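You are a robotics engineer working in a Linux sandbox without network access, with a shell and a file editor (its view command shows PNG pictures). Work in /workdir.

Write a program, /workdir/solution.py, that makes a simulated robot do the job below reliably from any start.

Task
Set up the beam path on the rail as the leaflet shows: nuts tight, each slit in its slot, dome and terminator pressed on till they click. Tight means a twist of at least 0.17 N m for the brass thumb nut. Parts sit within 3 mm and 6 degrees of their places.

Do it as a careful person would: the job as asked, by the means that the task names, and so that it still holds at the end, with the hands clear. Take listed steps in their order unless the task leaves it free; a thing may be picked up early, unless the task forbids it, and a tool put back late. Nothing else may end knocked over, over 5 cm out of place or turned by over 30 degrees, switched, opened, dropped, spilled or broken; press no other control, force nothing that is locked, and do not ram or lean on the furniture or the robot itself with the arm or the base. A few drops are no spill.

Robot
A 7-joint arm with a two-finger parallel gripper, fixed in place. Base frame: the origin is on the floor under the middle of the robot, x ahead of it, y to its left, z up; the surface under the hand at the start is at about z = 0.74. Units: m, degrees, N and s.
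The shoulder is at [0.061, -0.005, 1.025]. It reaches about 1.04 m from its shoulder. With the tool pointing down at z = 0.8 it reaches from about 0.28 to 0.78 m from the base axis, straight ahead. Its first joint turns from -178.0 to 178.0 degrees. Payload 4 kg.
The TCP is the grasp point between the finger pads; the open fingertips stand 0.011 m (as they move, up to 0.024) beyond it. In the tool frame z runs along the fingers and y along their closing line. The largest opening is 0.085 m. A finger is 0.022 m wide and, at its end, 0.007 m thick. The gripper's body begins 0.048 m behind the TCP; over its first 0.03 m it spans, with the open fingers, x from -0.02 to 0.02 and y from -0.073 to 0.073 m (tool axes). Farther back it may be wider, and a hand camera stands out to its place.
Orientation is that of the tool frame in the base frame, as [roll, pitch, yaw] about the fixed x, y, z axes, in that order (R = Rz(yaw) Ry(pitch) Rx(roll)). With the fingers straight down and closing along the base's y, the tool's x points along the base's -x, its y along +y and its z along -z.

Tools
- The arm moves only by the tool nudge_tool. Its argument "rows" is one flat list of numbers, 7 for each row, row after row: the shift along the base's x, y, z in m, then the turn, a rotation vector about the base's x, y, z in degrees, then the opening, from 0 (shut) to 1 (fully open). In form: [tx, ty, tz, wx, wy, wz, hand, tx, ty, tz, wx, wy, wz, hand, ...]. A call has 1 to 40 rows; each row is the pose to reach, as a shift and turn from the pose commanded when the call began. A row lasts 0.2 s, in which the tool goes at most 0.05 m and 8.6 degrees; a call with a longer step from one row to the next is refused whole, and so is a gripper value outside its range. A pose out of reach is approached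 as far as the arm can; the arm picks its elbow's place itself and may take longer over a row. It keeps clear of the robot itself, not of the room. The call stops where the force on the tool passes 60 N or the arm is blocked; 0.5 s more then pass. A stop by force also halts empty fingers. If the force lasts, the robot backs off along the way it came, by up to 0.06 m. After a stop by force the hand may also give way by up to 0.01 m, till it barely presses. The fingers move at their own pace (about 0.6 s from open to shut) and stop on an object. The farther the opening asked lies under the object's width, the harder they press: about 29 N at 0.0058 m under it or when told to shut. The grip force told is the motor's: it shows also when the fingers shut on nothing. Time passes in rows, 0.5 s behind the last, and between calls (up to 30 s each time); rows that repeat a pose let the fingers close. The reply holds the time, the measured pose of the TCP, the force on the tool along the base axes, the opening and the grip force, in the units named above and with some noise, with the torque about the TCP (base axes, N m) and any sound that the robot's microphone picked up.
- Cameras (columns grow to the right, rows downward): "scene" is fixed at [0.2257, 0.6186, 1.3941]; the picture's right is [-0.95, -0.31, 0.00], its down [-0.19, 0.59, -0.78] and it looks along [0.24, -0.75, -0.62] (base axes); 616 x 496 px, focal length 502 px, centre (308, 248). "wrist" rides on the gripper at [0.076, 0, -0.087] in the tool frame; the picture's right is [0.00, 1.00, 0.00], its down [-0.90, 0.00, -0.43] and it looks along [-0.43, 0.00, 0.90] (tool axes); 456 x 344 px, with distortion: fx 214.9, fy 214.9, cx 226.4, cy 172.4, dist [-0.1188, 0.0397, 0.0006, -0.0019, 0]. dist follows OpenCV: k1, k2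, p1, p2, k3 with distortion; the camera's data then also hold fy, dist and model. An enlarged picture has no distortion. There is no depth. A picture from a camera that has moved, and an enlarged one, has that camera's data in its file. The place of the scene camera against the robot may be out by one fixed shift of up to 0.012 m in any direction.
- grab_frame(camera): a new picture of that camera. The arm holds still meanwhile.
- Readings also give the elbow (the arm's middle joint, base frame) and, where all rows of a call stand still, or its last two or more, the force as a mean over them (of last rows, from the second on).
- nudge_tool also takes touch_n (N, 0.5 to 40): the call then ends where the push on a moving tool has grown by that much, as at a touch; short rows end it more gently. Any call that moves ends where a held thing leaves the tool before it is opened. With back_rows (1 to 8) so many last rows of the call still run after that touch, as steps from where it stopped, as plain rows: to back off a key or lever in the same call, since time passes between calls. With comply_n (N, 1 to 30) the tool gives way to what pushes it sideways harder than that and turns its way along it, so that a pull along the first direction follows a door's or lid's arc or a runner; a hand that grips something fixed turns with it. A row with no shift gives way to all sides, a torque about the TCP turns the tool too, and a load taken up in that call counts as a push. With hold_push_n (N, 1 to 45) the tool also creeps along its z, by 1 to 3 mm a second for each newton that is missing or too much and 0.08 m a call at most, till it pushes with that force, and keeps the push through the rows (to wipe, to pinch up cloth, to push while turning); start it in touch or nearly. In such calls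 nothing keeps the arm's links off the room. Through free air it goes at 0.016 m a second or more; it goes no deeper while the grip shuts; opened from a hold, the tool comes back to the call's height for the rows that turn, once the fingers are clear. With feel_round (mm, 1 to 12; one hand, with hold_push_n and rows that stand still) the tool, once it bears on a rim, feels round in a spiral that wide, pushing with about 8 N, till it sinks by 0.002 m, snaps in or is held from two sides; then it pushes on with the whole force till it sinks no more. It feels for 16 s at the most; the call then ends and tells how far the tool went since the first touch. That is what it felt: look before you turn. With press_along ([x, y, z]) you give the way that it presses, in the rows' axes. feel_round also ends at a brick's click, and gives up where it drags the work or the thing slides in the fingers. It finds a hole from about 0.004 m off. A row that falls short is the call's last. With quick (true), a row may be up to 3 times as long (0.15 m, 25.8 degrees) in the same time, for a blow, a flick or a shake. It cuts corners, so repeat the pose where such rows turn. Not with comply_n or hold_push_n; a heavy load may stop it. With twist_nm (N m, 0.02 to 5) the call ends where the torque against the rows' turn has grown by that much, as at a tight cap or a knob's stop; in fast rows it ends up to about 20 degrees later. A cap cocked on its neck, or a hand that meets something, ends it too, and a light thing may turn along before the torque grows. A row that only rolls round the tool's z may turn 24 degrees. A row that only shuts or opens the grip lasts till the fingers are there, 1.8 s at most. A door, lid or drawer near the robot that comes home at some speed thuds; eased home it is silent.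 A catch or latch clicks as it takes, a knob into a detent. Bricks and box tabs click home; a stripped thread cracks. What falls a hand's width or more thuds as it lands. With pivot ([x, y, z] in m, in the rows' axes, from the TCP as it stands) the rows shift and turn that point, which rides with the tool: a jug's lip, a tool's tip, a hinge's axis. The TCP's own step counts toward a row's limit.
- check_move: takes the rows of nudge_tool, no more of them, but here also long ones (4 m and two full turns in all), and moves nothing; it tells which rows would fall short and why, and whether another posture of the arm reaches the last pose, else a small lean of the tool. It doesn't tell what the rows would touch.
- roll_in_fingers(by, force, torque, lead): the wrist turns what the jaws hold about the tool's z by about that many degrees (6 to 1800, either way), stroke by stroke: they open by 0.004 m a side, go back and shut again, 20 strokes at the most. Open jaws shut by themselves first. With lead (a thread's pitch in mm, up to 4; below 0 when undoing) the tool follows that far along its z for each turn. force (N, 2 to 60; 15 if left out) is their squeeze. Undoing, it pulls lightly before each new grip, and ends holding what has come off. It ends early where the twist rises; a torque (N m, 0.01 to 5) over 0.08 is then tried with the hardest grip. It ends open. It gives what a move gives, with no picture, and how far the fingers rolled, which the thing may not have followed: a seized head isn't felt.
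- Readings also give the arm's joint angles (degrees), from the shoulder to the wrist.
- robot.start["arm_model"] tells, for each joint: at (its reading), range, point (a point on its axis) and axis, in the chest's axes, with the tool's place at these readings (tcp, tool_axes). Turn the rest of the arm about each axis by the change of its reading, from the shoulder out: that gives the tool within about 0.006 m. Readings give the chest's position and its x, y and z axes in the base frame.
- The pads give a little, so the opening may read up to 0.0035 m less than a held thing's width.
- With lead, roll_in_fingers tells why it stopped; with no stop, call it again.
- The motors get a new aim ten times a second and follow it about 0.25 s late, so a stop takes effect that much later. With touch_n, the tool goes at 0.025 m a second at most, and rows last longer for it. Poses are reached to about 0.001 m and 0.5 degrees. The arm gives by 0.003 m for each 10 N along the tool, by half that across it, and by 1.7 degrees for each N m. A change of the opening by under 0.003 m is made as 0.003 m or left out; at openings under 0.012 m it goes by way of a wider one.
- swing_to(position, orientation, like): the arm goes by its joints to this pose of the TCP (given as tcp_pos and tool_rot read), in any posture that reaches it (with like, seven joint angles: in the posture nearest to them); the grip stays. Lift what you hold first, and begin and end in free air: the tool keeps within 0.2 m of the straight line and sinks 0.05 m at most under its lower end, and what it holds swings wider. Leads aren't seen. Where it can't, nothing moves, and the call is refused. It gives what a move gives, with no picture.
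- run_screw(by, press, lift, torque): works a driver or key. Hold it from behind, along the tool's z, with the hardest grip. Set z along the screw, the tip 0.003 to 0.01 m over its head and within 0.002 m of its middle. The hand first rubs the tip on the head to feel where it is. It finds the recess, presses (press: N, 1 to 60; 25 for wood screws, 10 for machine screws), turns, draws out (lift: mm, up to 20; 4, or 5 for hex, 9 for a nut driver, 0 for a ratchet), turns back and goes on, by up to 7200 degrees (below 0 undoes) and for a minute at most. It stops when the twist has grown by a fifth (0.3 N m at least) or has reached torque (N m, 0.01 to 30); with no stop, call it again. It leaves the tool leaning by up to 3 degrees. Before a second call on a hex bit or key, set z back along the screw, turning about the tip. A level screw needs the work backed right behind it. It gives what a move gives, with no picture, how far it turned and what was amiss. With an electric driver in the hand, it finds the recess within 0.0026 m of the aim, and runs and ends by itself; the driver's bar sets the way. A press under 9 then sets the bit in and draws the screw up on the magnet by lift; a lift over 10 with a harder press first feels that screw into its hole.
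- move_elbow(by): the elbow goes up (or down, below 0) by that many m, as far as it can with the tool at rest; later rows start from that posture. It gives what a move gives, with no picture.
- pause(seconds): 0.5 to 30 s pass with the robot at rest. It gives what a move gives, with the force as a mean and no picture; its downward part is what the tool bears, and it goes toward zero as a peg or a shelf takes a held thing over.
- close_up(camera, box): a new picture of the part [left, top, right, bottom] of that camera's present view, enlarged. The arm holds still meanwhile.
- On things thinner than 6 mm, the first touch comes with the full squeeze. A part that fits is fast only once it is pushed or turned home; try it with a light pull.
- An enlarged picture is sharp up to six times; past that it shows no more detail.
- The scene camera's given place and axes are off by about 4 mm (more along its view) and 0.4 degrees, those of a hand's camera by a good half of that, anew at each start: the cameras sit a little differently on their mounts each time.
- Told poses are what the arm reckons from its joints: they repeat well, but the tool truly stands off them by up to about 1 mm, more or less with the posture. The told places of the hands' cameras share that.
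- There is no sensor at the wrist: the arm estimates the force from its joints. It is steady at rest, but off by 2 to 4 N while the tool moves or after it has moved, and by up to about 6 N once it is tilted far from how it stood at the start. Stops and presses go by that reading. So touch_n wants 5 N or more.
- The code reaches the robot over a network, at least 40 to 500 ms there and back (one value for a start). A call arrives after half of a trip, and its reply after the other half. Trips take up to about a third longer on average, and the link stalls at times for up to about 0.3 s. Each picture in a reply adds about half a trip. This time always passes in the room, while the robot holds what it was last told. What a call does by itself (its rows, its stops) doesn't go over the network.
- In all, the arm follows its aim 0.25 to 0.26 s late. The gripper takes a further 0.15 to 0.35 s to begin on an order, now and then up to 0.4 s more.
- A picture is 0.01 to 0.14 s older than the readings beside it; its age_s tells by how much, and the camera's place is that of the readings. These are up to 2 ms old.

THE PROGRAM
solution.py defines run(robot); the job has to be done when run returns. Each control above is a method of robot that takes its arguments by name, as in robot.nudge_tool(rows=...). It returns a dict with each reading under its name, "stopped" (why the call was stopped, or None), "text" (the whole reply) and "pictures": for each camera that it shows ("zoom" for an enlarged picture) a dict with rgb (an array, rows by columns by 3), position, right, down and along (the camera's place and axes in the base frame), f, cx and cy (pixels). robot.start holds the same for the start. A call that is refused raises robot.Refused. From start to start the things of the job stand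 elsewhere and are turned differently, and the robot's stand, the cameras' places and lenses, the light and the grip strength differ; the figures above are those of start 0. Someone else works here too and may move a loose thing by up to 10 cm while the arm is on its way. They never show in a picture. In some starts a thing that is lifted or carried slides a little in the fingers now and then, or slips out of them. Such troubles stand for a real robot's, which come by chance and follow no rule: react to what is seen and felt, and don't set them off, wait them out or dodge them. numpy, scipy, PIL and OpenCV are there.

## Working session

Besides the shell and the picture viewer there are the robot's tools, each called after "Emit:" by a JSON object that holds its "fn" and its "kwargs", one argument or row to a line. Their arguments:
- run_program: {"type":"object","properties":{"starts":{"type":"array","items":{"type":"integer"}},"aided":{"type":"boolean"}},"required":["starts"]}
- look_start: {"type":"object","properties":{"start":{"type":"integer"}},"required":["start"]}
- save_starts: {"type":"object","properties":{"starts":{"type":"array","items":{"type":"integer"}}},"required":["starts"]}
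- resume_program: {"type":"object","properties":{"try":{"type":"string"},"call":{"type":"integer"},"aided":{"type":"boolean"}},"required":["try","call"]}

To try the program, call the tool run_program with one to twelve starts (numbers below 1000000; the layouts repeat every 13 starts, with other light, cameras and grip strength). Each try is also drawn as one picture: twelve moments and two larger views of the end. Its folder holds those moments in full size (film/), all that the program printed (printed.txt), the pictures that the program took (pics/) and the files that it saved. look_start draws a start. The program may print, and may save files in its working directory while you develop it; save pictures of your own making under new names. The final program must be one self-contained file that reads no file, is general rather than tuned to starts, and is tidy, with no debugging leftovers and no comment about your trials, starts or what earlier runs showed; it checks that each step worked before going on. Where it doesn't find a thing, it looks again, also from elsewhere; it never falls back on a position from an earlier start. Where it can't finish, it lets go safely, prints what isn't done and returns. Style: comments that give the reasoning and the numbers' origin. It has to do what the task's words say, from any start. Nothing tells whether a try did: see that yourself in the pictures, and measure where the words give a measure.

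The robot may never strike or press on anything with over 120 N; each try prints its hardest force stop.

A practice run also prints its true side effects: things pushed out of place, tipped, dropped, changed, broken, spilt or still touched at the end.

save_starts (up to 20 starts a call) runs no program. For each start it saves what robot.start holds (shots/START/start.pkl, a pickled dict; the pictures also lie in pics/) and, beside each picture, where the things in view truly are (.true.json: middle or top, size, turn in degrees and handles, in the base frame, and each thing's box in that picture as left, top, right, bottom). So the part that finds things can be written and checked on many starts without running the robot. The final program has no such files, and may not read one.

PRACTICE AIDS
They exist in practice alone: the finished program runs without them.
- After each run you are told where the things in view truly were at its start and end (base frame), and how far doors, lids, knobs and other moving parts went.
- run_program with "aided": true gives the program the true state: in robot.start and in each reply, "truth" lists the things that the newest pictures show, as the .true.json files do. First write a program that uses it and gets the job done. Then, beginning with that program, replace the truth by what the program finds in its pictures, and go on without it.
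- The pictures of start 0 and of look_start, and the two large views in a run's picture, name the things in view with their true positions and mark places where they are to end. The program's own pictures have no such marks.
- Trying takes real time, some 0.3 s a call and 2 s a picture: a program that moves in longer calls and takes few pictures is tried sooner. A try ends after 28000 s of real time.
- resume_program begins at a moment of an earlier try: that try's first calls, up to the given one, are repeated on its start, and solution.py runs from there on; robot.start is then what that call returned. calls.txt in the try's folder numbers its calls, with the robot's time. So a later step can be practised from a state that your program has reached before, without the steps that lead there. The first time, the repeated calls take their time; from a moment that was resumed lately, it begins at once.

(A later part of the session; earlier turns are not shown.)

```bash
cd /workdir && cat dev/src/f_world.py
```

```text
# ------------------------------------------------------------------ the wrist camera

class Eyes:
    """Takes pictures with the wrist camera, and finds places to take them from."""

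    def __init__(self, arm):
        self.arm, self.mount = arm, Mount(2.3 * MM, 0.25)
        self.lens = arm.robot.start["pictures"]["wrist"]
        self.in_tool = inverse(arm.tool) @ camera_pose(self.lens)
        self.size = np.array(self.lens["rgb"].shape[1::-1])
        self.station, self.shift = arm.tool, np.zeros(3)

    def _view(self, picture):
        if max(apart(self.station, self.arm.tool)) > 0.5 or apart(self.station, self.arm.tool)[0] > 0.002:
            self.station, self.shift = self.arm.tool, np.zeros(3)
        return View(picture, self.mount, [hand_at(self.arm.tool, self.arm.opening, True)], self.shift)

    def wide(self):
        return self._view(self.arm.call("grab_frame", camera="wrist")["pictures"]["wrist"])

    def close(self, point, width, across=0.0, down=0.0):
        """An enlarged picture that is some metres wide at a point, shifted by across and down (m) from it."""
        q = apply(inverse(self.arm.tool @ self.in_tool @ self.mount.error), point) + [across, down, 0]
        xy = q[:2] / max(q[2], 0.05)
        middle = xy / (1 + 0.11 * min(xy @ xy, 1)) * self.lens["f"] + [self.lens["cx"], self.lens["cy"]]    # barrel lens
        half = self.size / 2 * np.clip(width / np.linalg.norm(q) * self.lens["f"] / self.size[0], 1 / 6, 0.95)
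        middle = np.clip(middle, half, self.size - half)
        box = np.r_[middle - half, middle + half].round(1).tolist()
        return self._view(self.arm.call("close_up", camera="wrist", box=box)["pictures"]["zoom"])

    def stations(self, point, distance, count, room, blinds):
        """Tool poses from which the camera sees a point steeply, clear of the fingers, and from different sides."""
        aim = self.in_tool[:3, :3] @ unit(np.array([0, -0.2, 1]))
        leans = [np.zeros(3)] + [turn(UP, a) @ [np.radians(t), 0, 0] for t in (14, 28) for a in range(0, 360, 45)]
        R = np.array([leaning(lean, yaw) for lean in leans for yaw in range(0, 360, 20)])
        tools = np.array([pose(point - r @ (self.in_tool[:3, 3] + distance * aim), r) for r in R])
        rays = R @ aim
        cost = strain(tools) + ((angle_between(rays, -UP) - 28) / 8) ** 2 + (angle_between(R[:, :, 2], -UP) / 30) ** 2
        chosen, crowding = [], angle_between(R[:, :, 0], self.arm.tool[:3, 0]) / 120
        while len(chosen) < count and np.isfinite(cost.min()):
            k = np.argmin(cost + crowding)
            cost[k] = np.inf
            if (room.gap(hand_at(tools[k], WIDE_OPEN), 0.03) >= 0.03
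                    and not hidden_by(blinds, point[None] + 0.015 * UP, apply(tools[k], self.in_tool[:3, 3]))[0]):
                crowding = crowding * bool(chosen) + (np.maximum(48 - angle_between(rays, rays[k]), 0) / 10) ** 2
                chosen.append(tools[k])
        return sorted(chosen, key=lambda tool: abs(wrist_roll(posture(tool)[0]) - self.arm.joints[6]))


def table_colour(views):
    """The colour of the commonest pale, even surface at the bench's height within the arm's reach."""
    ground = np.array([turn(UP, a) @ [r, 0, TABLE] for r in np.arange(0.35, 0.8, 0.02) for a in range(0, 360, 2)])
    colours = []
    for view in views:
        pixels = view.project(ground)
        pixels = pixels[view.inside(pixels, 30) & ~hidden_by(view.hand, ground, view.eye)]
        change = np.hypot(*(np.abs(sample(g, pixels)).mean(1) for g in view.gradient))
        colours.append(sample(cv2.blur(view.rgb, (3, 3)), pixels)[change < 2.5])
    colours = np.vstack(colours).astype(float)
    colour = np.median(colours[colours.sum(1) > 0.72 * np.percentile(colours.sum(1), 95)], 0)     # the floor is about half as bright
    for _ in range(3):
        colour = np.median(colours[np.abs(colours / colour - 1).max(1) < 0.12], 0)
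    return colour


# ------------------------------------------------------------------ what lies where

# In the order in which they are looked for: what is found first can't be mistaken for what follows.
LARGE = {"teal": 1, "silver": 1, "detector": 1, "stage": 1, "screen": 1}
SMALL = {"red": 1, "blue": 1, "green": 1, "purple": 1, "orange": 2, "powder": 1, "dome": 1, "yellow": 1, "nut": 4,
         "terminator": 1, "white": 1}
# Likeness: a right pose scores over 0.43 from close by; a right part in a wrong pose, 0.2 to 0.4.
SURE, POSSIBLE = 0.43, 0.22


class Bench:
    """What is known of the things on the bench, and the ways to look at them."""

    def __init__(self, arm):
        self.arm, self.eyes = arm, Eyes(arm)
        self.rail = self.tray = self.mat = self.bare_table = None
        self.furniture, self.loose, self.mounted, self.last_seen = [], [], [], {}
        self.failed_grasps, self.phantoms = [], []      # tool poses; parts that were seen but not felt

    def things(self, *but):
        return [t for t in [self.rail, self.tray, self.mat] + self.mounted + self.loose if t not in but]

    def room(self, *but):
        return Room(self.things(*but) + self.furniture)

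    def missing(self, kind):
        held = [self.arm.held] if self.arm.held else []
        return {**LARGE, **SMALL}[kind] - sum(t.name == kind for t in self.loose + self.mounted + held)

    def forget(self, thing):
        self.last_seen[thing.name] = thing.centre
        for group in (self.loose, self.mounted):
            if thing in group:
                group.remove(thing)

    def overview(self):
        """Sweep the camera high over the bench, ever farther round, till the large things are found."""
        arm, views = self.arm, []
        arm.line(shifted(arm.tool, max(1.15 - arm.tool[2, 3], 0) * UP))
        side = 1 if arm.tool[1, 3] > 0 else -1
        for azimuths in ((60, 30, 0, -30, -60), (-90, -120), (90, 120)):
            for azimuth in np.multiply(azimuths, side):
                # Leaning out by 36 degrees, the picture runs from the robot's foot to the leaflet's top.
                arm.swing(flat_pose(*SHOULDER[:2], 0, azimuth) @ pose((0.44, 0, 1.22), leaning((0, -np.radians(36), 0), 180)))
                views.append(self.eyes.wide())
            self.eyes.mount.table_colour = table_colour(views)
            maps, found = Maps(views, (-0.6, -1.05), (1.1, 1.05), 6 * MM), []
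            for kind in ("rail", "tray", "mat", "leaflet"):
                found.append(find_upright(kind, maps, views, [TABLE + RAIL_HEIGHT * MM * (kind == "rail")], found))
            log("overview", [(t.name, round(t.likeness, 2), t.T[:2, 3], round(heading(t.T[:3, 0]))) for t in found])  # dev
            if min(t.likeness for t in found) > POSSIBLE:
                self.rail, self.tray, self.mat, leaflet = found
                self.furniture = [Thing("easel", SHAPES["easel"], leaflet.T)]
                self.furniture += [Thing(kind, SHAPES[kind], self.tray.T) for kind in ("cart", "basket")]
                bare = ndimage.distance_transform_edt(ndimage.median_filter(maps.get("table", 0), 3) > 55) * maps.step
                self.bare_table = np.stack(np.broadcast_arrays(maps.xs, maps.ys[:, None], TABLE, bare), -1)[::3, ::3].reshape(-1, 4)
                return views
        raise Trouble("the rail, the two trays and the leaflet were not all found")

    def survey(self):
        """Find everything, and how the camera truly sits on the hand."""
        views = self.overview()
        places = sorted([(self.tray.centre, 0.22), (self.mat.centre, 0.17)], key=lambda p: np.linalg.norm(p[0] - self.arm.tool[:3, 3]))
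        scans = [self.scan(*place) for place in places]
        views += scans[0] + scans[1]
        # Known to lie flat on the bench, these three fix the camera's height as well.
        for reaches in ((5, 4, 3, 2), (1.4, 1, 0.7, 0.5)):
            fit([Tether(t, (8, 8, 0.05), (0.03, 0.03, 2)) for t in self.things()], views, reaches, mounts=[self.eyes.mount])
        log("mount", mm(self.eyes.mount.error[:3, 3]), np.degrees(to_twist(self.eyes.mount.error)[3:]))  # dev
        for (centre, half), scan in sorted(zip(places, scans), key=lambda pair: pair[0][1]):
            self.take_stock(scan, centre, half + 0.05, SMALL if half > 0.2 else LARGE)
        for thing in list(self.loose):
            if thing in self.loose and thing.likeness < SURE and thing.name in SMALL:
                self.inspect(thing)

    def scan(self, centre, half, points=()):
        """Enlarged pictures of a square of the bench, or only of some points in it, from three sides."""
        def tiles(size):                    # 35 mm of overlap: every part shows whole, or nearly, in one
            count = math.ceil((2 * half - 0.035) / (size - 0.035))
            return (np.arange(count) - (count - 1) / 2) * min(size - 0.035, 2 * half / count)

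        width, views, room = min(0.24, 3 * half), [], self.room()
        for tool in self.eyes.stations(centre, 0.36 if half > 0.08 else 0.26, 3, room, self.furniture + [self.rail]):
            try:
                self.arm.travel(tool, room, WIDE_OPEN)
            except Trouble:
                log("no way to a station")  # dev
                continue
            views += ([self.eyes.close(point, 0.2) for point in points]
                      or [self.eyes.close(centre, width, across, down) for across in tiles(width) for down in tiles(0.754 * width)])
        if len(by_station(views)) < 2:
            raise Trouble("a place on the bench can't be seen from two sides")
        return views

    def confirm(self, thing, views, give=(1.5, 1.5, 0.4)):
        """Refit a thing that should still rest where it was, and tell whether it does."""
        trial, others = thing.at(thing.T), self.things(thing)
        fit([Tether(trial, give if len(views) == 1 else 1.5, (1.5, 1.5, 3))], views, (2.2, 1.4, 0.9, 0.6, 0.45), others)
        score = likeness(trial, views, others)
        log("confirm", thing.name, "was", thing.likeness, "now", score, "moved", mm(trial.centre - thing.centre), apart(trial.T, thing.T)[1])  # dev
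        snap("confirm %s %.2f" % (thing.name, score), views[0], [trial], others)  # dev
        if score > 0.7 * min(thing.likeness, SURE):
            thing.T = trial.T
            return True
        return False

    def take_stock(self, views, centre, half, kinds):
        """Check the parts known to lie in a scanned square, and look in it for the missing ones."""
        def shown(thing):
            return [v for v in closest_views(views, thing.centre, thing.shape.radius) if v.shows(thing.centre, 0.01)]

        for thing in list(self.loose):
            if len(shown(thing)) >= 2 and not self.confirm(thing, shown(thing)):
                self.forget(thing)
        low, high = np.r_[centre[:2] - half, TABLE + 0.003], np.r_[centre[:2] + half, TABLE + 0.11]
        maps, votes, new = Maps(views, low, high, 2.5 * MM), Votes(views, low, high), []
        for kind in (kind for kind in kinds if self.missing(kind)):
            if kind in LARGE:
                found = [find_large(kind, maps, views, self.things())]
            else:
                spare = 4 if kind in ("white", "terminator") else 1     # their colours are common ones
                found = [best_pose(kind, spot, views, self.things())
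                         for spot in votes.peaks(MARK.get(kind, kind), self.things(), self.missing(kind) + spare)]
            log("  candidates", kind, [round(t.likeness, 2) for t in found])  # dev
            for thing in sorted(found, key=lambda t: -t.likeness):
                rivals = self.loose + (self.phantoms if thing.likeness < SURE else [])
                if self.missing(kind) and thing.likeness > POSSIBLE and all(
                        np.linalg.norm(thing.centre - t.centre) > 0.011 for t in rivals if t.name == kind):
                    self.loose.append(thing)
                    new.append(thing)
        for thing in new:                   # with the neighbours known, what they hide no longer counts against a pose
            thing.likeness = likeness(thing, closest_views(views, thing.centre, 0.03), self.things())
            if thing.name in SMALL and thing.likeness < SURE + 0.07:
                again = best_pose(thing.name, apply(thing.T, mark_of(thing.name)), views, self.things(thing))
                if again.likeness > thing.likeness:
                    thing.T, thing.likeness = again.T, again.likeness
            corners = apply(thing.T, thing.shape.corners)
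            if sum(any(v.inside(v.project(corners), 0).mean() > 0.7 for v in group) for group in by_station(views)) < 2:
                thing.likeness = min(thing.likeness, SURE - 0.05)       # a part cut off by the frames may fit by chance
            log("found", thing.name, thing.likeness, thing.centre, "tilt", round(angle_between(thing.T[:3, 2], UP)))  # dev
            snap("found %s %.2f" % (thing.name, thing.likeness), (closest_views(views, thing.centre, 0.03) or views)[0], [thing], self.things())  # dev

    def inspect(self, thing, anew=True):
        """Look at a part from close by, and work out its pose anew: at once, or if it is not as thought."""
        centre = thing.centre
        views = self.scan(centre, thing.shape.radius + 0.012)
        if anew:
            self.forget(thing)
        self.take_stock(views, centre, thing.shape.radius + 0.03, [thing.name])

    def hunt(self, kind):
        """Look for a missing part: round where it was last seen, then ever farther off, then there once more."""
        start = self.last_seen.get(kind, self.mat.centre if kind in LARGE else self.tray.centre)
        spots = self.bare_table[(self.bare_table[:, 3] > 0.02) & (np.hypot(*self.bare_table[:, :2].T) < 0.85), :3]
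        spots, places = np.vstack([start, self.rail.centre, self.tray.centre, self.mat.centre, spots]), []
        while len(spots):
            places.append((spots[np.linalg.norm(spots - start, axis=1).argmin()], 0.15))
            spots = spots[np.linalg.norm((spots - places[-1][0])[:, :2], axis=1) > 0.18]
        places.insert(3, (start, 0.07))
        for centre, half in places + places[:1]:
            log("hunt", kind, centre)  # dev
            centre = np.r_[centre[:2], TABLE + 0.03]
            try:
                self.take_stock(self.scan(centre, half), centre, half + 0.04, {**LARGE, **SMALL})
            except Trouble:
                continue
            if any(t.name == kind for t in self.loose):
                return
        raise Stuck(f"the {kind} part is nowhere to be seen")

    def free_spots(self, near):
        """Bare places on the bench, well within reach and far from other things: the best first."""
        spots = self.bare_table[(self.bare_table[:, 3] > 0.045) & (np.abs(np.hypot(*self.bare_table[:, :2].T) - 0.53) < 0.17), :3]
        clear = np.min([t.distance(spots + 0.01 * UP) for t in self.room().things], 0)
        cost = np.maximum(0.1 - clear, 0) / 0.01 + np.linalg.norm(spots - near, axis=1) / 0.1 + np.abs(np.hypot(*spots[:, :2].T) - 0.53) / 0.05
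        while len(spots):
            spot = spots[cost.argmin()]
            yield spot
            far = np.linalg.norm(spots - spot, axis=1) > 0.1
            spots, cost = spots[far], cost[far]

    def assembly(self):
        """The rail and all that is mounted on it, as one thing."""
        return Thing("rail", Shape.joined([(t.shape, inverse(self.rail.T) @ t.T) for t in [self.rail] + self.mounted]), self.rail.T)

    def refit_rail(self, views, others=()):
        """Fit the assembly, and tell whether it was about where it should be."""
        whole, others = self.assembly(), self.things(self.rail, *self.mounted) + list(others)
        fit([Tether(whole, (1.5, 1.5, 0.3), (0.15, 0.15, 0.5))], views, (2.5, 1.5, 0.9, 0.6, 0.45), others, most=900)
        support, _ = edge_support(whole, views, others, 0.5 * MM)
        log("rail support", support, "moved", mm(whole.centre - apply(self.rail.T, whole.shape.centre)), apart(whole.T, self.rail.T)[1])  # dev
        if support > 0.33:                  # a right fit has 0.5 to 0.95
            self.move_rail(whole.T)
        return support > 0.33

    def find_rail(self):
        """Find the rail again after it was shifted."""
        centre, whole = self.rail.centre, self.assembly()
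        views = self.scan(centre, 0.24)
        maps = Maps(views, centre[:2] - 0.2, centre[:2] + 0.2, 4 * MM)
        found = find_upright("rail", maps, views, [self.rail.T[2, 3]], self.loose, model=whole.shape)
        log("find rail", found.likeness, mm(found.centre - whole.centre))  # dev
        if found.likeness > POSSIBLE:
            self.move_rail(found.T)
        self.refit_rail(views)

    def move_rail(self, T):
        change = T @ inverse(self.rail.T)
        for thing in [self.rail] + self.mounted:
            thing.T = change @ thing.T
```

```bash
cd /workdir && cat dev/src/g_plan.py
```

```text
# ------------------------------------------------------------------ planning grasps

def pinches(kind):
    """Where the pads can hold a part: the axis they close along (0 is x, 1 is y), the width, and the
    flat faces there as (from, to) along the other level axis and (from, to) in height, all in mm."""
    if kind in WINDOWS:
        plate, cap = (8, 8) if kind == "orange" else (2, 4.5)
        return [(1, 30, [(1 - cap, cap - 1, 33, 45), (0.5 - plate, plate - 0.5, 1, 32)]),
                (0, 2 * cap, [(-14, 14, 1 if kind == "orange" else 33, 45)])]
    return {"silver": [(1, 44, [(-14, 14, 20, 48)])], "teal": [(1, 44, [(-14, 14, 20, 48)])],
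            "stage": [(0, 47.4, [(-2, 2, 19.5, 29)])], "detector": [(1, 46, [(-14, 14, 30, 59)])],
            "screen": [(0, 10, [(-4, 4, 26, 49)])], "nut": [(1, 24.8, [(-1, 1, 5.5, 15)])],
            "powder": [(1, 35, [(-1.5, 1.5, 0.5, 13.5)])], "dome": [(1, 24.8, [(-1, 1, 0.5, 15.5)])],
            "terminator": [(1, 15.2, [(-1, 1, 7.5, 24)])]}[kind]


@functools.cache
def symmetries(kind):
    count = 24 if SHAPES[kind].round else 2 if kind in WINDOWS else 1
    return np.array([flat_pose(0, 0, 0, 360 * k / count) for k in range(count)])


@functools.cache
def grasps(kind):
    """Tool poses in a part's frame that hold it, with their widths (mm) and a cost for a poor hold."""
    tools, widths, costs = [], [], []
    for axis, width, faces in pinches(kind):
        closing, level = np.eye(3)[axis], np.eye(3)[1 - axis]
        face = np.array([u * level + z * UP for u0, u1, z0, z1 in faces
                         for u in np.linspace(u0, u1, round(u1 - u0) + 1) for z in np.linspace(z0, z1, round(z1 - z0) + 1)])
        for lean, depth, aside in itertools.product(range(-165, 181, 15), (4.5, 6, 7.5, 9, 11, 14, 18), (0, -4, 4, -8, 8)):
            z = turn(closing, lean) @ -UP
            x, tip = np.cross(closing, z), (face @ z).min() + depth
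            middle = (face[face @ z <= tip] @ x).mean() + aside if lean else aside
            held = face[(face @ z <= tip) & (np.abs(face @ x - middle) <= 10.5)]
            # What keeps the part from swinging between the pads is how far the held patch spreads.
            spread = np.sqrt(held.var(0).sum()) if len(held) > 4 else 0
            if spread > 1.5 and tip < (face @ z).max() + 9:
                position = ((tip - fingertip(width)) * z + middle * x) * MM
                for side in (1, -1) if len(symmetries(kind)) == 1 else (1,):
                    tools.append(pose(position, np.c_[side * x, side * closing, z]))
                    widths.append(width)
                    # The camera sees little of a part that is pinched across a thin side.
                    costs.append(6 / spread + 4 / depth + (aside / 8) ** 2 * 0.5 + min(abs(lean) / 45, 2) * 0.5 + (width < 12))
    return np.array(tools), np.array(widths), np.array(costs)


def awkwardness(tools, widths):
    """A cost for tool poses (grasps by copies) from the arm's strain and the hand's lean; infinite into the table."""
    lean = angle_between(tools[..., :3, 2], -UP)
    cost = np.where(lean < 66, (lean / 40) ** 2, np.inf)
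    for width in np.unique(widths):
        rows, columns = np.nonzero(np.isfinite(cost) & (widths == width)[:, None])
        some = tools[rows, columns]
        lowest = (some[:, 2, :3] @ hand_shape(round(width)).corners.T).min(1, initial=np.inf) + some[:, 2, 3]
        cost[rows, columns] += np.where(lowest > TABLE + 0.6 * MM, strain(some), np.inf)
    return cost


class Surroundings:
    """Clearance costs: fingers may all but graze what is heavy, and keep farther from what is loose."""

    def __init__(self, bench, part, least=1.0):
        self.firm = Room(t for t in bench.room(part).things if t not in bench.loose)
        self.loose, self.part = Room(t for t in bench.loose if t is not part), Room([part])
        self.least, self.failed = least, bench.failed_grasps

    def cost(self, hands):
        firm, loose = 2.0, 4.0
        for hand in hands:
            firm = min(firm, self.firm.gap(hand, firm * MM) / MM)
            loose = min(loose, self.loose.gap(hand, loose * MM) / MM) if firm > 0.6 else loose
            if firm <= 0.6 or loose < self.least:
                return np.inf
        return 0.3 * (2 - firm) ** 2 + 0.15 * (4 - loose) ** 2

    def taking(self, tool, width):
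        """The cost of coming in along the fingers to a grasp, and the opening to do it with."""
        shut = self.cost([hand_at(tool, width)])
        for spare, cost in ((12, 0), (6, 0.7)) if np.isfinite(shut) else ():
            cost += self.cost(hand_at(backed(tool, back), width + spare) for back in (0, 0.012, 0.03, 0.055))
            if np.isfinite(cost) and self.part.gap(hand_at(tool, width + spare), MM) >= MM:
                again = sum(np.linalg.norm((T - tool)[:3, 3]) < 0.012 and abs(T[:3, 1] @ tool[:3, 1]) > 0.9 for T in self.failed)
                return max(cost, shut) + 2 * again, width + spare
        return np.inf, None

    def putting(self, tool, width, shorts):
        """The cost of coming down to a pose and leaving it open, with the opening and how far short (m) to stop."""
        for short, (spare, cost) in itertools.product(shorts, ((10, 0), (6, 0.3))):
            cost += self.cost(hand_at(shifted(tool, (short + rise) * MM * UP), width + wider)
                              for rise, wider in ((0, 0), (0, spare), (15, spare), (40, spare)))
            if np.isfinite(cost):
                return cost + 0.2 * short, (width + spare, short * MM)
        return np.inf, None


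Taking = collections.namedtuple("Taking", "cost grasp width opening")       # grasp: the tool in the part's frame
Putting = collections.namedtuple("Putting", "goal opening short")


def cheapest(check, poses, rough, limit=np.inf):
    """(cost, index, details) of the best pose under a limit. The rough costs are lower bounds, so the
    slow check is only needed till no pose that is left can do better."""
    found = None
    for k in np.argsort(rough):
        if rough[k] >= limit:
            break
        cost, details = check(poses[k])
        if rough[k] + cost < limit:
            limit, found = rough[k] + cost, (rough[k] + cost, k, details)
    return found


def plan_putting(held, width, goals, around, shorts, goal_costs=0.0):
    """The cheapest of the goals for a part as it is held, or None. The part may be let go some mm
    short of its goal (shorts) where it then slides home by itself."""
    tools = goals @ inverse(held.T)
    put = cheapest(lambda tool: around.putting(tool, width, shorts), tools, awkwardness(tools[None], np.array([width]))[0] + goal_costs)
    return put and Putting(goals[put[1]], *put[2])


def plan_taking(thing, goals, around, shorts, goal_costs=0.0, straight=False):
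    """The cheapest grasp that is free both where the part lies and at one of the goals, or None."""
    tools, widths, costs = grasps(thing.name)
    if straight:
        kept = (tools[:, 2, 2] < -0.999) & (np.abs(tools[:, :2, 3]).max(1) < 0.1 * MM)
        tools, widths, costs = tools[kept], widths[kept], costs[kept]
    copies = symmetries(thing.name)
    picks, places = (thing.T @ copies)[None] @ tools[:, None], goals[None] @ tools[:, None]
    pick_costs, place_costs = awkwardness(picks, widths), awkwardness(places, widths) + goal_costs
    best, limit, bounds = None, np.inf, costs + pick_costs.min(1) + place_costs.min(1)
    for g in np.argsort(bounds):
        if bounds[g] >= limit:
            break
        put = cheapest(lambda tool: around.putting(tool, widths[g], shorts), places[g], place_costs[g], limit - costs[g] - pick_costs[g].min())
        take = put and cheapest(lambda tool: around.taking(tool, widths[g]), picks[g], pick_costs[g], limit - costs[g] - put[0])
        if take:
            best = Taking(costs[g] + put[0] + take[0], copies[take[1]] @ tools[g], widths[g], take[2])
            limit = best.cost - 0.15        # a gain smaller than this isn't worth the search
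    return best


def level_roll(thing):
    """Turn a round part's frame about its axis till its y lies level, as the pads best close that way."""
    z = thing.T[:3, 2]
    if thing.shape.round and abs(z[2]) < 0.99:
        y = unit(np.cross(UP, z))
        thing.T = pose(thing.T[:3, 3], np.c_[np.cross(y, z), y, z])


def lying_on(thing, others):
    """The loose things that a straight lift of this one would carry along or throw over."""
    def overlap(other, rise):
        return other.shape.depth_in(other.local(apply(thing.T, thing.shape.probes) + rise * MM * UP)).max()

    return [o for o in others if o is not thing and np.linalg.norm(o.centre - thing.centre) < o.shape.radius + thing.shape.radius
            and o.centre[2] > thing.centre[2] and max(overlap(o, rise) for rise in (3, 6, 10, 15, 20)) > max(overlap(o, 0), 0) + 1.8 * MM]


def parking_poses(thing, spot, seat_pose):
    """Ways to set a part down on a bare spot, in groups by its rest, the best group first. With each pose
    goes the cost of taking the part on from there to its seat."""
    tools, widths, costs = grasps(thing.name)
    copies = symmetries(thing.name)
    onward = costs + awkwardness((seat_pose @ copies)[None] @ tools[:, None], widths).min(1)
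    usable = np.isfinite(onward) & ((tools[:, 2, 2] < -0.999) | (thing.name != "nut"))
    # A thin slit stands on a 4 mm edge, so it is rather laid down than stood up.
    for rest, _ in sorted(rests(thing.name), key=lambda r: angle_between(r[0][:3, 2], UP) + 100 * (r[1] < 5 and not thing.shape.round)):
        parked = [thing.at(flat_pose(*spot, yaw) @ rest) for yaw in range(0, 360, 360 if thing.shape.round and rest[2, 2] > 0.99 else 30)]
        for part in parked:
            level_roll(part)
        goals = np.array([part.T @ copies for part in parked])
        after = [(onward[usable, None] + awkwardness(poses[None] @ tools[usable, None], widths[usable])).min(initial=30) for poses in goals]
        yield goals.reshape(-1, 4, 4), np.repeat(after, len(copies))
```

```bash
cd /workdir && sed -n 1,260p dev/src/h_job.py
```

```text
# ------------------------------------------------------------------ the job

CLICKING = ("dome", "terminator")
# A nut seats after 6.1 turns of 1 mm, and the pads then slip on it at about 0.3 N m. The torque that it is
# tested with lies over the 0.17 N m asked for, and under what a weak grip can still pass on.
NUT_WIDTH, NUT_PITCH, NUT_DEGREES, NUT_TORQUE = 24.8, 1.0, 2250, 0.2


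class Seat:
    """Where a part belongs: a place (mm) on its host, how far above that it first can touch, and how far
    short of it the part may be let go."""

    def __init__(self, kind, host, place, entry, shorts=(0,)):
        self.kind, self.host, self.T = kind, host, pose(np.multiply(place, MM))
        self.entry, self.shorts = entry * MM, shorts
        self.part, self.fast = None, False      # fast: screwed tight, or clicked home

    def __str__(self):
        return f"the {self.kind} part on the {self.host}"


def seats():
    """The leaflet's steps 2 to 7, in its order."""
    slots = [("silver", x) for x in SLOTS] + [("teal", -x) for x in SLOTS[::-1]]
    colours = "orange", "red", "yellow", "blue", "green", "white", "purple", "orange"
    return ([Seat(kind, "rail", (x, 0, 0), 16.6) for kind, x in STATIONS.items()]
            + [Seat("nut", kind, (0, STUD_Y, FOOT), 8.6) for kind in STATIONS]
            + [Seat(colour, host, (x, 0, 20.4), 27.6, (0, 3, 6, 10, 14)) for colour, (host, x) in zip(colours, slots)]
            + [Seat("powder", "stage", (0, 0, 24.6), 4.4, (0, 1.5)), Seat("dome", "rail", (LAMP_X, 0, 70.5), 15.5),
               Seat("screen", "stage", (0, SOCKET_Y, 10), 17), Seat("terminator", "detector", (0, 0, 64.5), 5.5)])


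class Job:
    def __init__(self, robot):
        self.arm = Arm(robot)
        self.bench, self.seats = Bench(self.arm), seats()
        self.eyes, self.rail_lost = self.bench.eyes, False

    # -- seats

    def host(self, seat):
        """The mounted carrier that a seat lies in, if any. The studs belong to the rail."""
        return next((t for t in self.bench.mounted if t.name == seat.host and seat.kind != "nut"), None)

    def seat_pose(self, seat):
        host = self.host(seat)
        return (host.T if host else self.bench.rail.T @ pose((STATIONS.get(seat.host, 0) * MM, 0, 0))) @ seat.T

    def nearest_pose(self, seat, T):
        """Of the poses in which a part may sit in a seat, the one nearest to T."""
        goal = self.seat_pose(seat)
        if SHAPES[seat.kind].round:
            return pose(goal[:3, 3], rotation_between(T[:3, 2], goal[:3, 2]) @ T[:3, :3])
        return min(goal @ symmetries(seat.kind), key=lambda other: apart(other, T)[1])

    def sits(self, seat, part, raised=0.0):
        """Whether a part is in its seat, or up to so far above it, within what the task allows."""
        goal = self.nearest_pose(seat, part.T)
        x, y, z = apply(part.T, part.shape.centre) - apply(goal, part.shape.centre)
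        log("    sits?", seat.kind, mm([x, y, z]), apart(goal, part.T)[1]) if math.hypot(x, y) < 0.01 else None  # dev
        return part.name == seat.kind and math.hypot(x, y) < 2.6 * MM and abs(z) < 2.6 * MM + raised and apart(goal, part.T)[1] < 6

    def resting_in(self, seat):
        """The loose part that lies in a seat, or on it waiting to be fastened."""
        raised = seat.entry if seat.kind == "nut" else 2 * MM if seat.kind in CLICKING else 0
        return next((t for t in self.bench.loose if t.name == seat.kind and self.sits(seat, t, raised)), None)

    # -- choosing

    def parking(self, thing, planner):
        """What a planner makes of the ways to set a part down on bare bench, or None."""
        seat = min((s for s in self.seats if s.kind == thing.name), key=lambda s: s.part is not None)
        for spot in itertools.islice(self.bench.free_spots(thing.centre), 2):
            for goals, costs in parking_poses(thing, spot, self.seat_pose(seat)):
                plan = planner(goals, shorts=(0, 1.5), goal_costs=costs)
                if plan:
                    return plan
        return None

    def choose(self, seat):
        """What to take next for a seat and how, and whether it can go there at once. If not, it is the part
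        itself, to be set down for a better grasp, or a neighbour that is in the way."""
        bench = self.bench
        for thing in bench.loose:
            level_roll(thing)
        parts = [t for t in bench.loose if t.name == seat.kind]
        free = [t for t in parts if not lying_on(t, bench.loose)]
        goals = self.seat_pose(seat) @ symmetries(seat.kind)
        plans = [(t, plan_taking(t, goals, Surroundings(bench, t), seat.shorts, straight=seat.kind == "nut")) for t in free]
        plans = [(thing, plan, True) for thing, plan in plans if plan]
        if plans:
            return min(plans, key=lambda choice: choice[1].cost + 3 * (choice[0].likeness < SURE))
        gaps = {t: min(t.distance(apply(part.T, part.shape.probes)).min() for part in parts) for t in bench.loose if t not in parts}
        neighbours = sorted((t for t in gaps if gaps[t] < 0.025), key=lambda t: (bool(lying_on(t, bench.loose)), gaps[t]))
        for least in (1.0, -1.5, -4.0):     # in a heap, the fingers may have to nudge a neighbour aside
            for thing in free + neighbours + [t for t in parts if t not in free]:
                plan = self.parking(thing, functools.partial(plan_taking, thing, around=Surroundings(bench, thing, least)))
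                if plan:
                    return thing, plan, False
        bench.inspect(parts[0])
        raise Trouble(f"there is no way to take the {seat.kind} part")

    # -- taking

    def grasp(self, thing, plan):
        """Look at a part once more from just above, and close the fingers on it."""
        arm, bench, before = self.arm, self.bench, thing.T
        log("take", thing.name, "cost", plan.cost, "lean in part", round(angle_between(plan.grasp[:3, 2], -UP)), "lean", round(angle_between((thing.T @ plan.grasp)[:3, 2], -UP)), "tip", mm(backed(plan.grasp, -fingertip(plan.width) * MM)[:3, 3]), plan.width, plan.opening)  # dev
        bench.failed_grasps.append(thing.T @ plan.grasp)        # till it has proved itself
        arm.travel(backed(thing.T @ plan.grasp, 0.055), bench.room(), plan.opening)
        if not bench.confirm(thing, [self.eyes.close(thing.centre, 3.2 * thing.shape.radius + 0.02)]):
            bench.forget(thing)
            raise Trouble(f"the {thing.name} part is not as it was")
        if np.linalg.norm(thing.centre - thing.at(before).centre) > 3 * MM or apart(before, thing.T)[1] > 7:
            bench.inspect(thing)
            raise Trouble(f"the {thing.name} part has shifted")
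        grasp = thing.T @ plan.grasp
        bench.forget(thing)
        arm.line(backed(grasp, 0.045))
        touched = arm.feel(grasp, step=2 * MM)
        log("  at grasp: touched", touched, mm(arm.tool[:3, 3] - grasp[:3, 3]), apart(arm.tool, grasp)[1], "joints", arm.joints, "force", arm.force)  # dev
        if touched and apart(arm.tool, grasp)[0] > 2 * MM:
            self.back_out(plan.opening, f"the fingers met something on their way to the {thing.name} part")
        held = thing.at(inverse(arm.tool) @ thing.T)
        arm.fingers(0)
        log("  width", arm.opening, "of", plan.width, "force", arm.force)  # dev
        if not plan.width - 2.5 < arm.opening < plan.width + 1.5:
            bench.phantoms.append(thing)
            self.back_out(max(plan.opening, arm.opening + 6), f"the fingers did not close properly on the {thing.name} part")
        arm.held, arm.grip = held, arm.opening
        held.likeness, held.T = self.fit_held(self.held_picture(), held.T)
        bench.failed_grasps.pop()

    def back_out(self, opening, why):
        self.arm.held = None
        self.arm.fingers(opening)
        self.arm.withdraw(-0.055 * self.arm.aim[:3, 2])
        raise Trouble(why)

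    def take(self, thing, plan):
        self.grasp(thing, plan)
        grasp = self.arm.aim
        if self.arm.feel(shifted(grasp, 0.022 * UP), 15, 3 * MM):       # the heaviest part weighs under 5 N
            self.bench.failed_grasps.append(grasp)
            self.bench.phantoms.append(thing)
            self.arm.feel(grasp)
            self.back_out(plan.opening, f"the {thing.name} part is caught")

    def held_picture(self):
        return self.eyes.close(self.arm.load.centre, 2.2 * self.arm.held.shape.radius + 0.012)

    def fit_held(self, view, start):
        """Fit the held part from a pose in the tool frame. The pads square it up, but it can slide and swing
        between them, which shows in the edges that lie level in the picture. Gives their support, and the pose."""
        tool, others = self.arm.tool, self.bench.things()
        load = self.arm.held.at(tool @ start)
        fit([Tether(load, (1.2, 1, 1.2), (1, 2, 1.5), backed(tool, -0.016))], [view], (2.0, 1.3, 0.8, 0.5, 0.4), others, most=300)
        support, length = edge_support(load, [view], others, 0.4 * MM, level_only=True)
        log("  held", load.name, "support %.2f of %.0f mm" % (support, length), "like %.2f" % likeness(load, [view], others), "change in tool", mm((load.centre - self.arm.load.centre) @ tool[:3, :3]), Rotation.from_matrix(tool[:3, :3].T @ load.T[:3, :3] @ self.arm.held.T[:3, :3].T).as_rotvec(degrees=True).round(1))  # dev
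        snap("held %s %.2f" % (load.name, support), view, [load], others); keep("held", view, tool, self.arm.held, load, others, self.arm.opening)  # dev
        return support, inverse(tool) @ load.T

    def watch_held(self):
        """See whether the part still lies in the fingers as it did, and follow it if it has slid."""
        held = self.arm.held
        support, T = self.fit_held(self.held_picture(), held.T)
        if support < 0.55 * held.likeness:
            raise Trouble(f"the {held.name} part has slid in the fingers")
        held.T = T

    # -- putting

    def over(self, goal, rise):
        """The tool pose that holds the part so far above a goal."""
        return shifted(goal @ inverse(self.arm.held.T), rise * UP)

    def release(self):
        """From here on the held part counts as lying where it is."""
        part, self.arm.held = self.arm.load, None
        part.likeness = SURE
        self.bench.loose.append(part)
        return part

    def let_go(self, opening):
        part = self.release()
        self.arm.fingers(opening)
        self.arm.withdraw(0.05 * UP)
        return part

    def park(self):
        """Set the held part down on bare bench."""
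        arm, bench = self.arm, self.bench
        plan = self.parking(arm.load, functools.partial(plan_putting, arm.held, arm.grip, around=Surroundings(bench, arm.load)))
        if plan is None:                    # as it is held it rests in no known way, so it may topple
            lowest = min(apply(body.T, body.shape.corners)[:, 2].min() for body in (arm.load, arm.hand))
            plan = Putting(shifted(arm.load.T, next(bench.free_spots(arm.load.centre)) - np.r_[arm.load.centre[:2], lowest]), arm.grip + 10, 0)
        arm.travel(self.over(plan.goal, 0.025), bench.room())
        arm.feel(self.over(plan.goal, plan.short or -2.5 * MM), 6, 1.2 * MM)
        log("  parked at", mm(arm.load.T[:3, 3] - plan.goal[:3, 3]), arm.force)  # dev
        part = self.let_go(plan.opening)
        part.T = plan.goal
        if not bench.confirm(part, [self.eyes.close(part.centre, 3.2 * part.shape.radius + 0.02)]):
            bench.inspect(part)

    def look_at_seat(self, seat, width):
        """Measure the held part and its seat afresh; gives the pose that the part is to take."""
        arm, bench, host = self.arm, self.bench, self.host(seat)
        self.watch_held()
        view = self.eyes.close((arm.load.T + shifted(self.seat_pose(seat), seat.entry * UP))[:3, 3] / 2, width)
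        if not bench.refit_rail([view], [arm.load]):
            self.rail_lost = True
            raise Trouble("the rail is not where it was")
        if host:                            # a carrier has a millimetre of play on its stud and pin
            fit([Tether(host, (0.4, 0.4, 0.1), (0.1, 0.1, 0.4))], [view], (0.9, 0.6, 0.45), bench.things() + [arm.load])
        snap("over", view, [arm.load, bench.rail] + bench.mounted)  # dev
        return self.nearest_pose(seat, arm.load.T)

    def insert(self, seat):
        """Bring the held part over its seat, line it up by pictures, and lower it till it is in.
        Gives the opening to leave it with."""
        arm, bench = self.arm, self.bench

        def planned():
            plan = plan_putting(arm.held, arm.grip, self.seat_pose(seat) @ symmetries(seat.kind), Surroundings(bench, arm.load), seat.shorts)
            if plan is None:
                raise Trouble(f"the {seat.kind} part can't be put in as it is held")
            return plan

        def lowered():
            """A touch well over the seat is a touch on its rim. A nut only goes on the stud's tip."""
            touched = arm.feel(self.over(goal, plan.short or -0.007), 8, 1.2 * MM)
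            log("  touched", touched, "off seat", mm((arm.load.T - goal)[:3, 3] @ bench.rail.T[:3, :3]), "force", arm.force, arm.heard)  # dev
            return not touched or (arm.load.T - goal)[2, 3] < (0.0105 if seat.kind == "nut" else plan.short + 0.004)

        plan = planned()
        # The first look is from above the tube's lamp, the highest thing on the rail, in case the rail was moved.
        arm.travel(self.over(plan.goal, max(bench.rail.T[2, 3] + 0.1 - plan.goal[2, 3], seat.entry + 0.02)), bench.room())
        goal = self.look_at_seat(seat, 0.22)
        for _ in range(2):
            arm.line(self.over(goal, seat.entry + 0.008))
            goal = self.look_at_seat(seat, 2.4 * arm.held.shape.radius + 0.06)
            arm.line(self.over(goal, seat.entry + 0.003))
            log("  lined up", mm((arm.load.T - goal)[:3, 3] @ bench.rail.T[:3, :3]), "joints", arm.joints, "force", arm.force)  # dev
            if lowered():
                return plan.opening
            arm.feel_round()
            log("  felt round", arm.text.split("]]")[-1].replace("\n", " ; "))  # dev
            if lowered():
                return plan.opening
            arm.withdraw((self.over(goal, seat.entry + 0.008) - arm.tool)[2, 3] * UP)
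        raise Trouble(f"the {seat.kind} part does not go in")

    # -- fastening

    def screw_down(self, seat):
        """Run the held nut down its stud in strokes, tighten it and leave it. Tells whether it got tight."""
        arm, start = self.arm, self.arm.aim
        seated, room = self.over(self.nearest_pose(seat, arm.load.T), 0), self.bench.room()
        height, opening = max((start - seated)[2, 3], 0), NUT_WIDTH + 7
```

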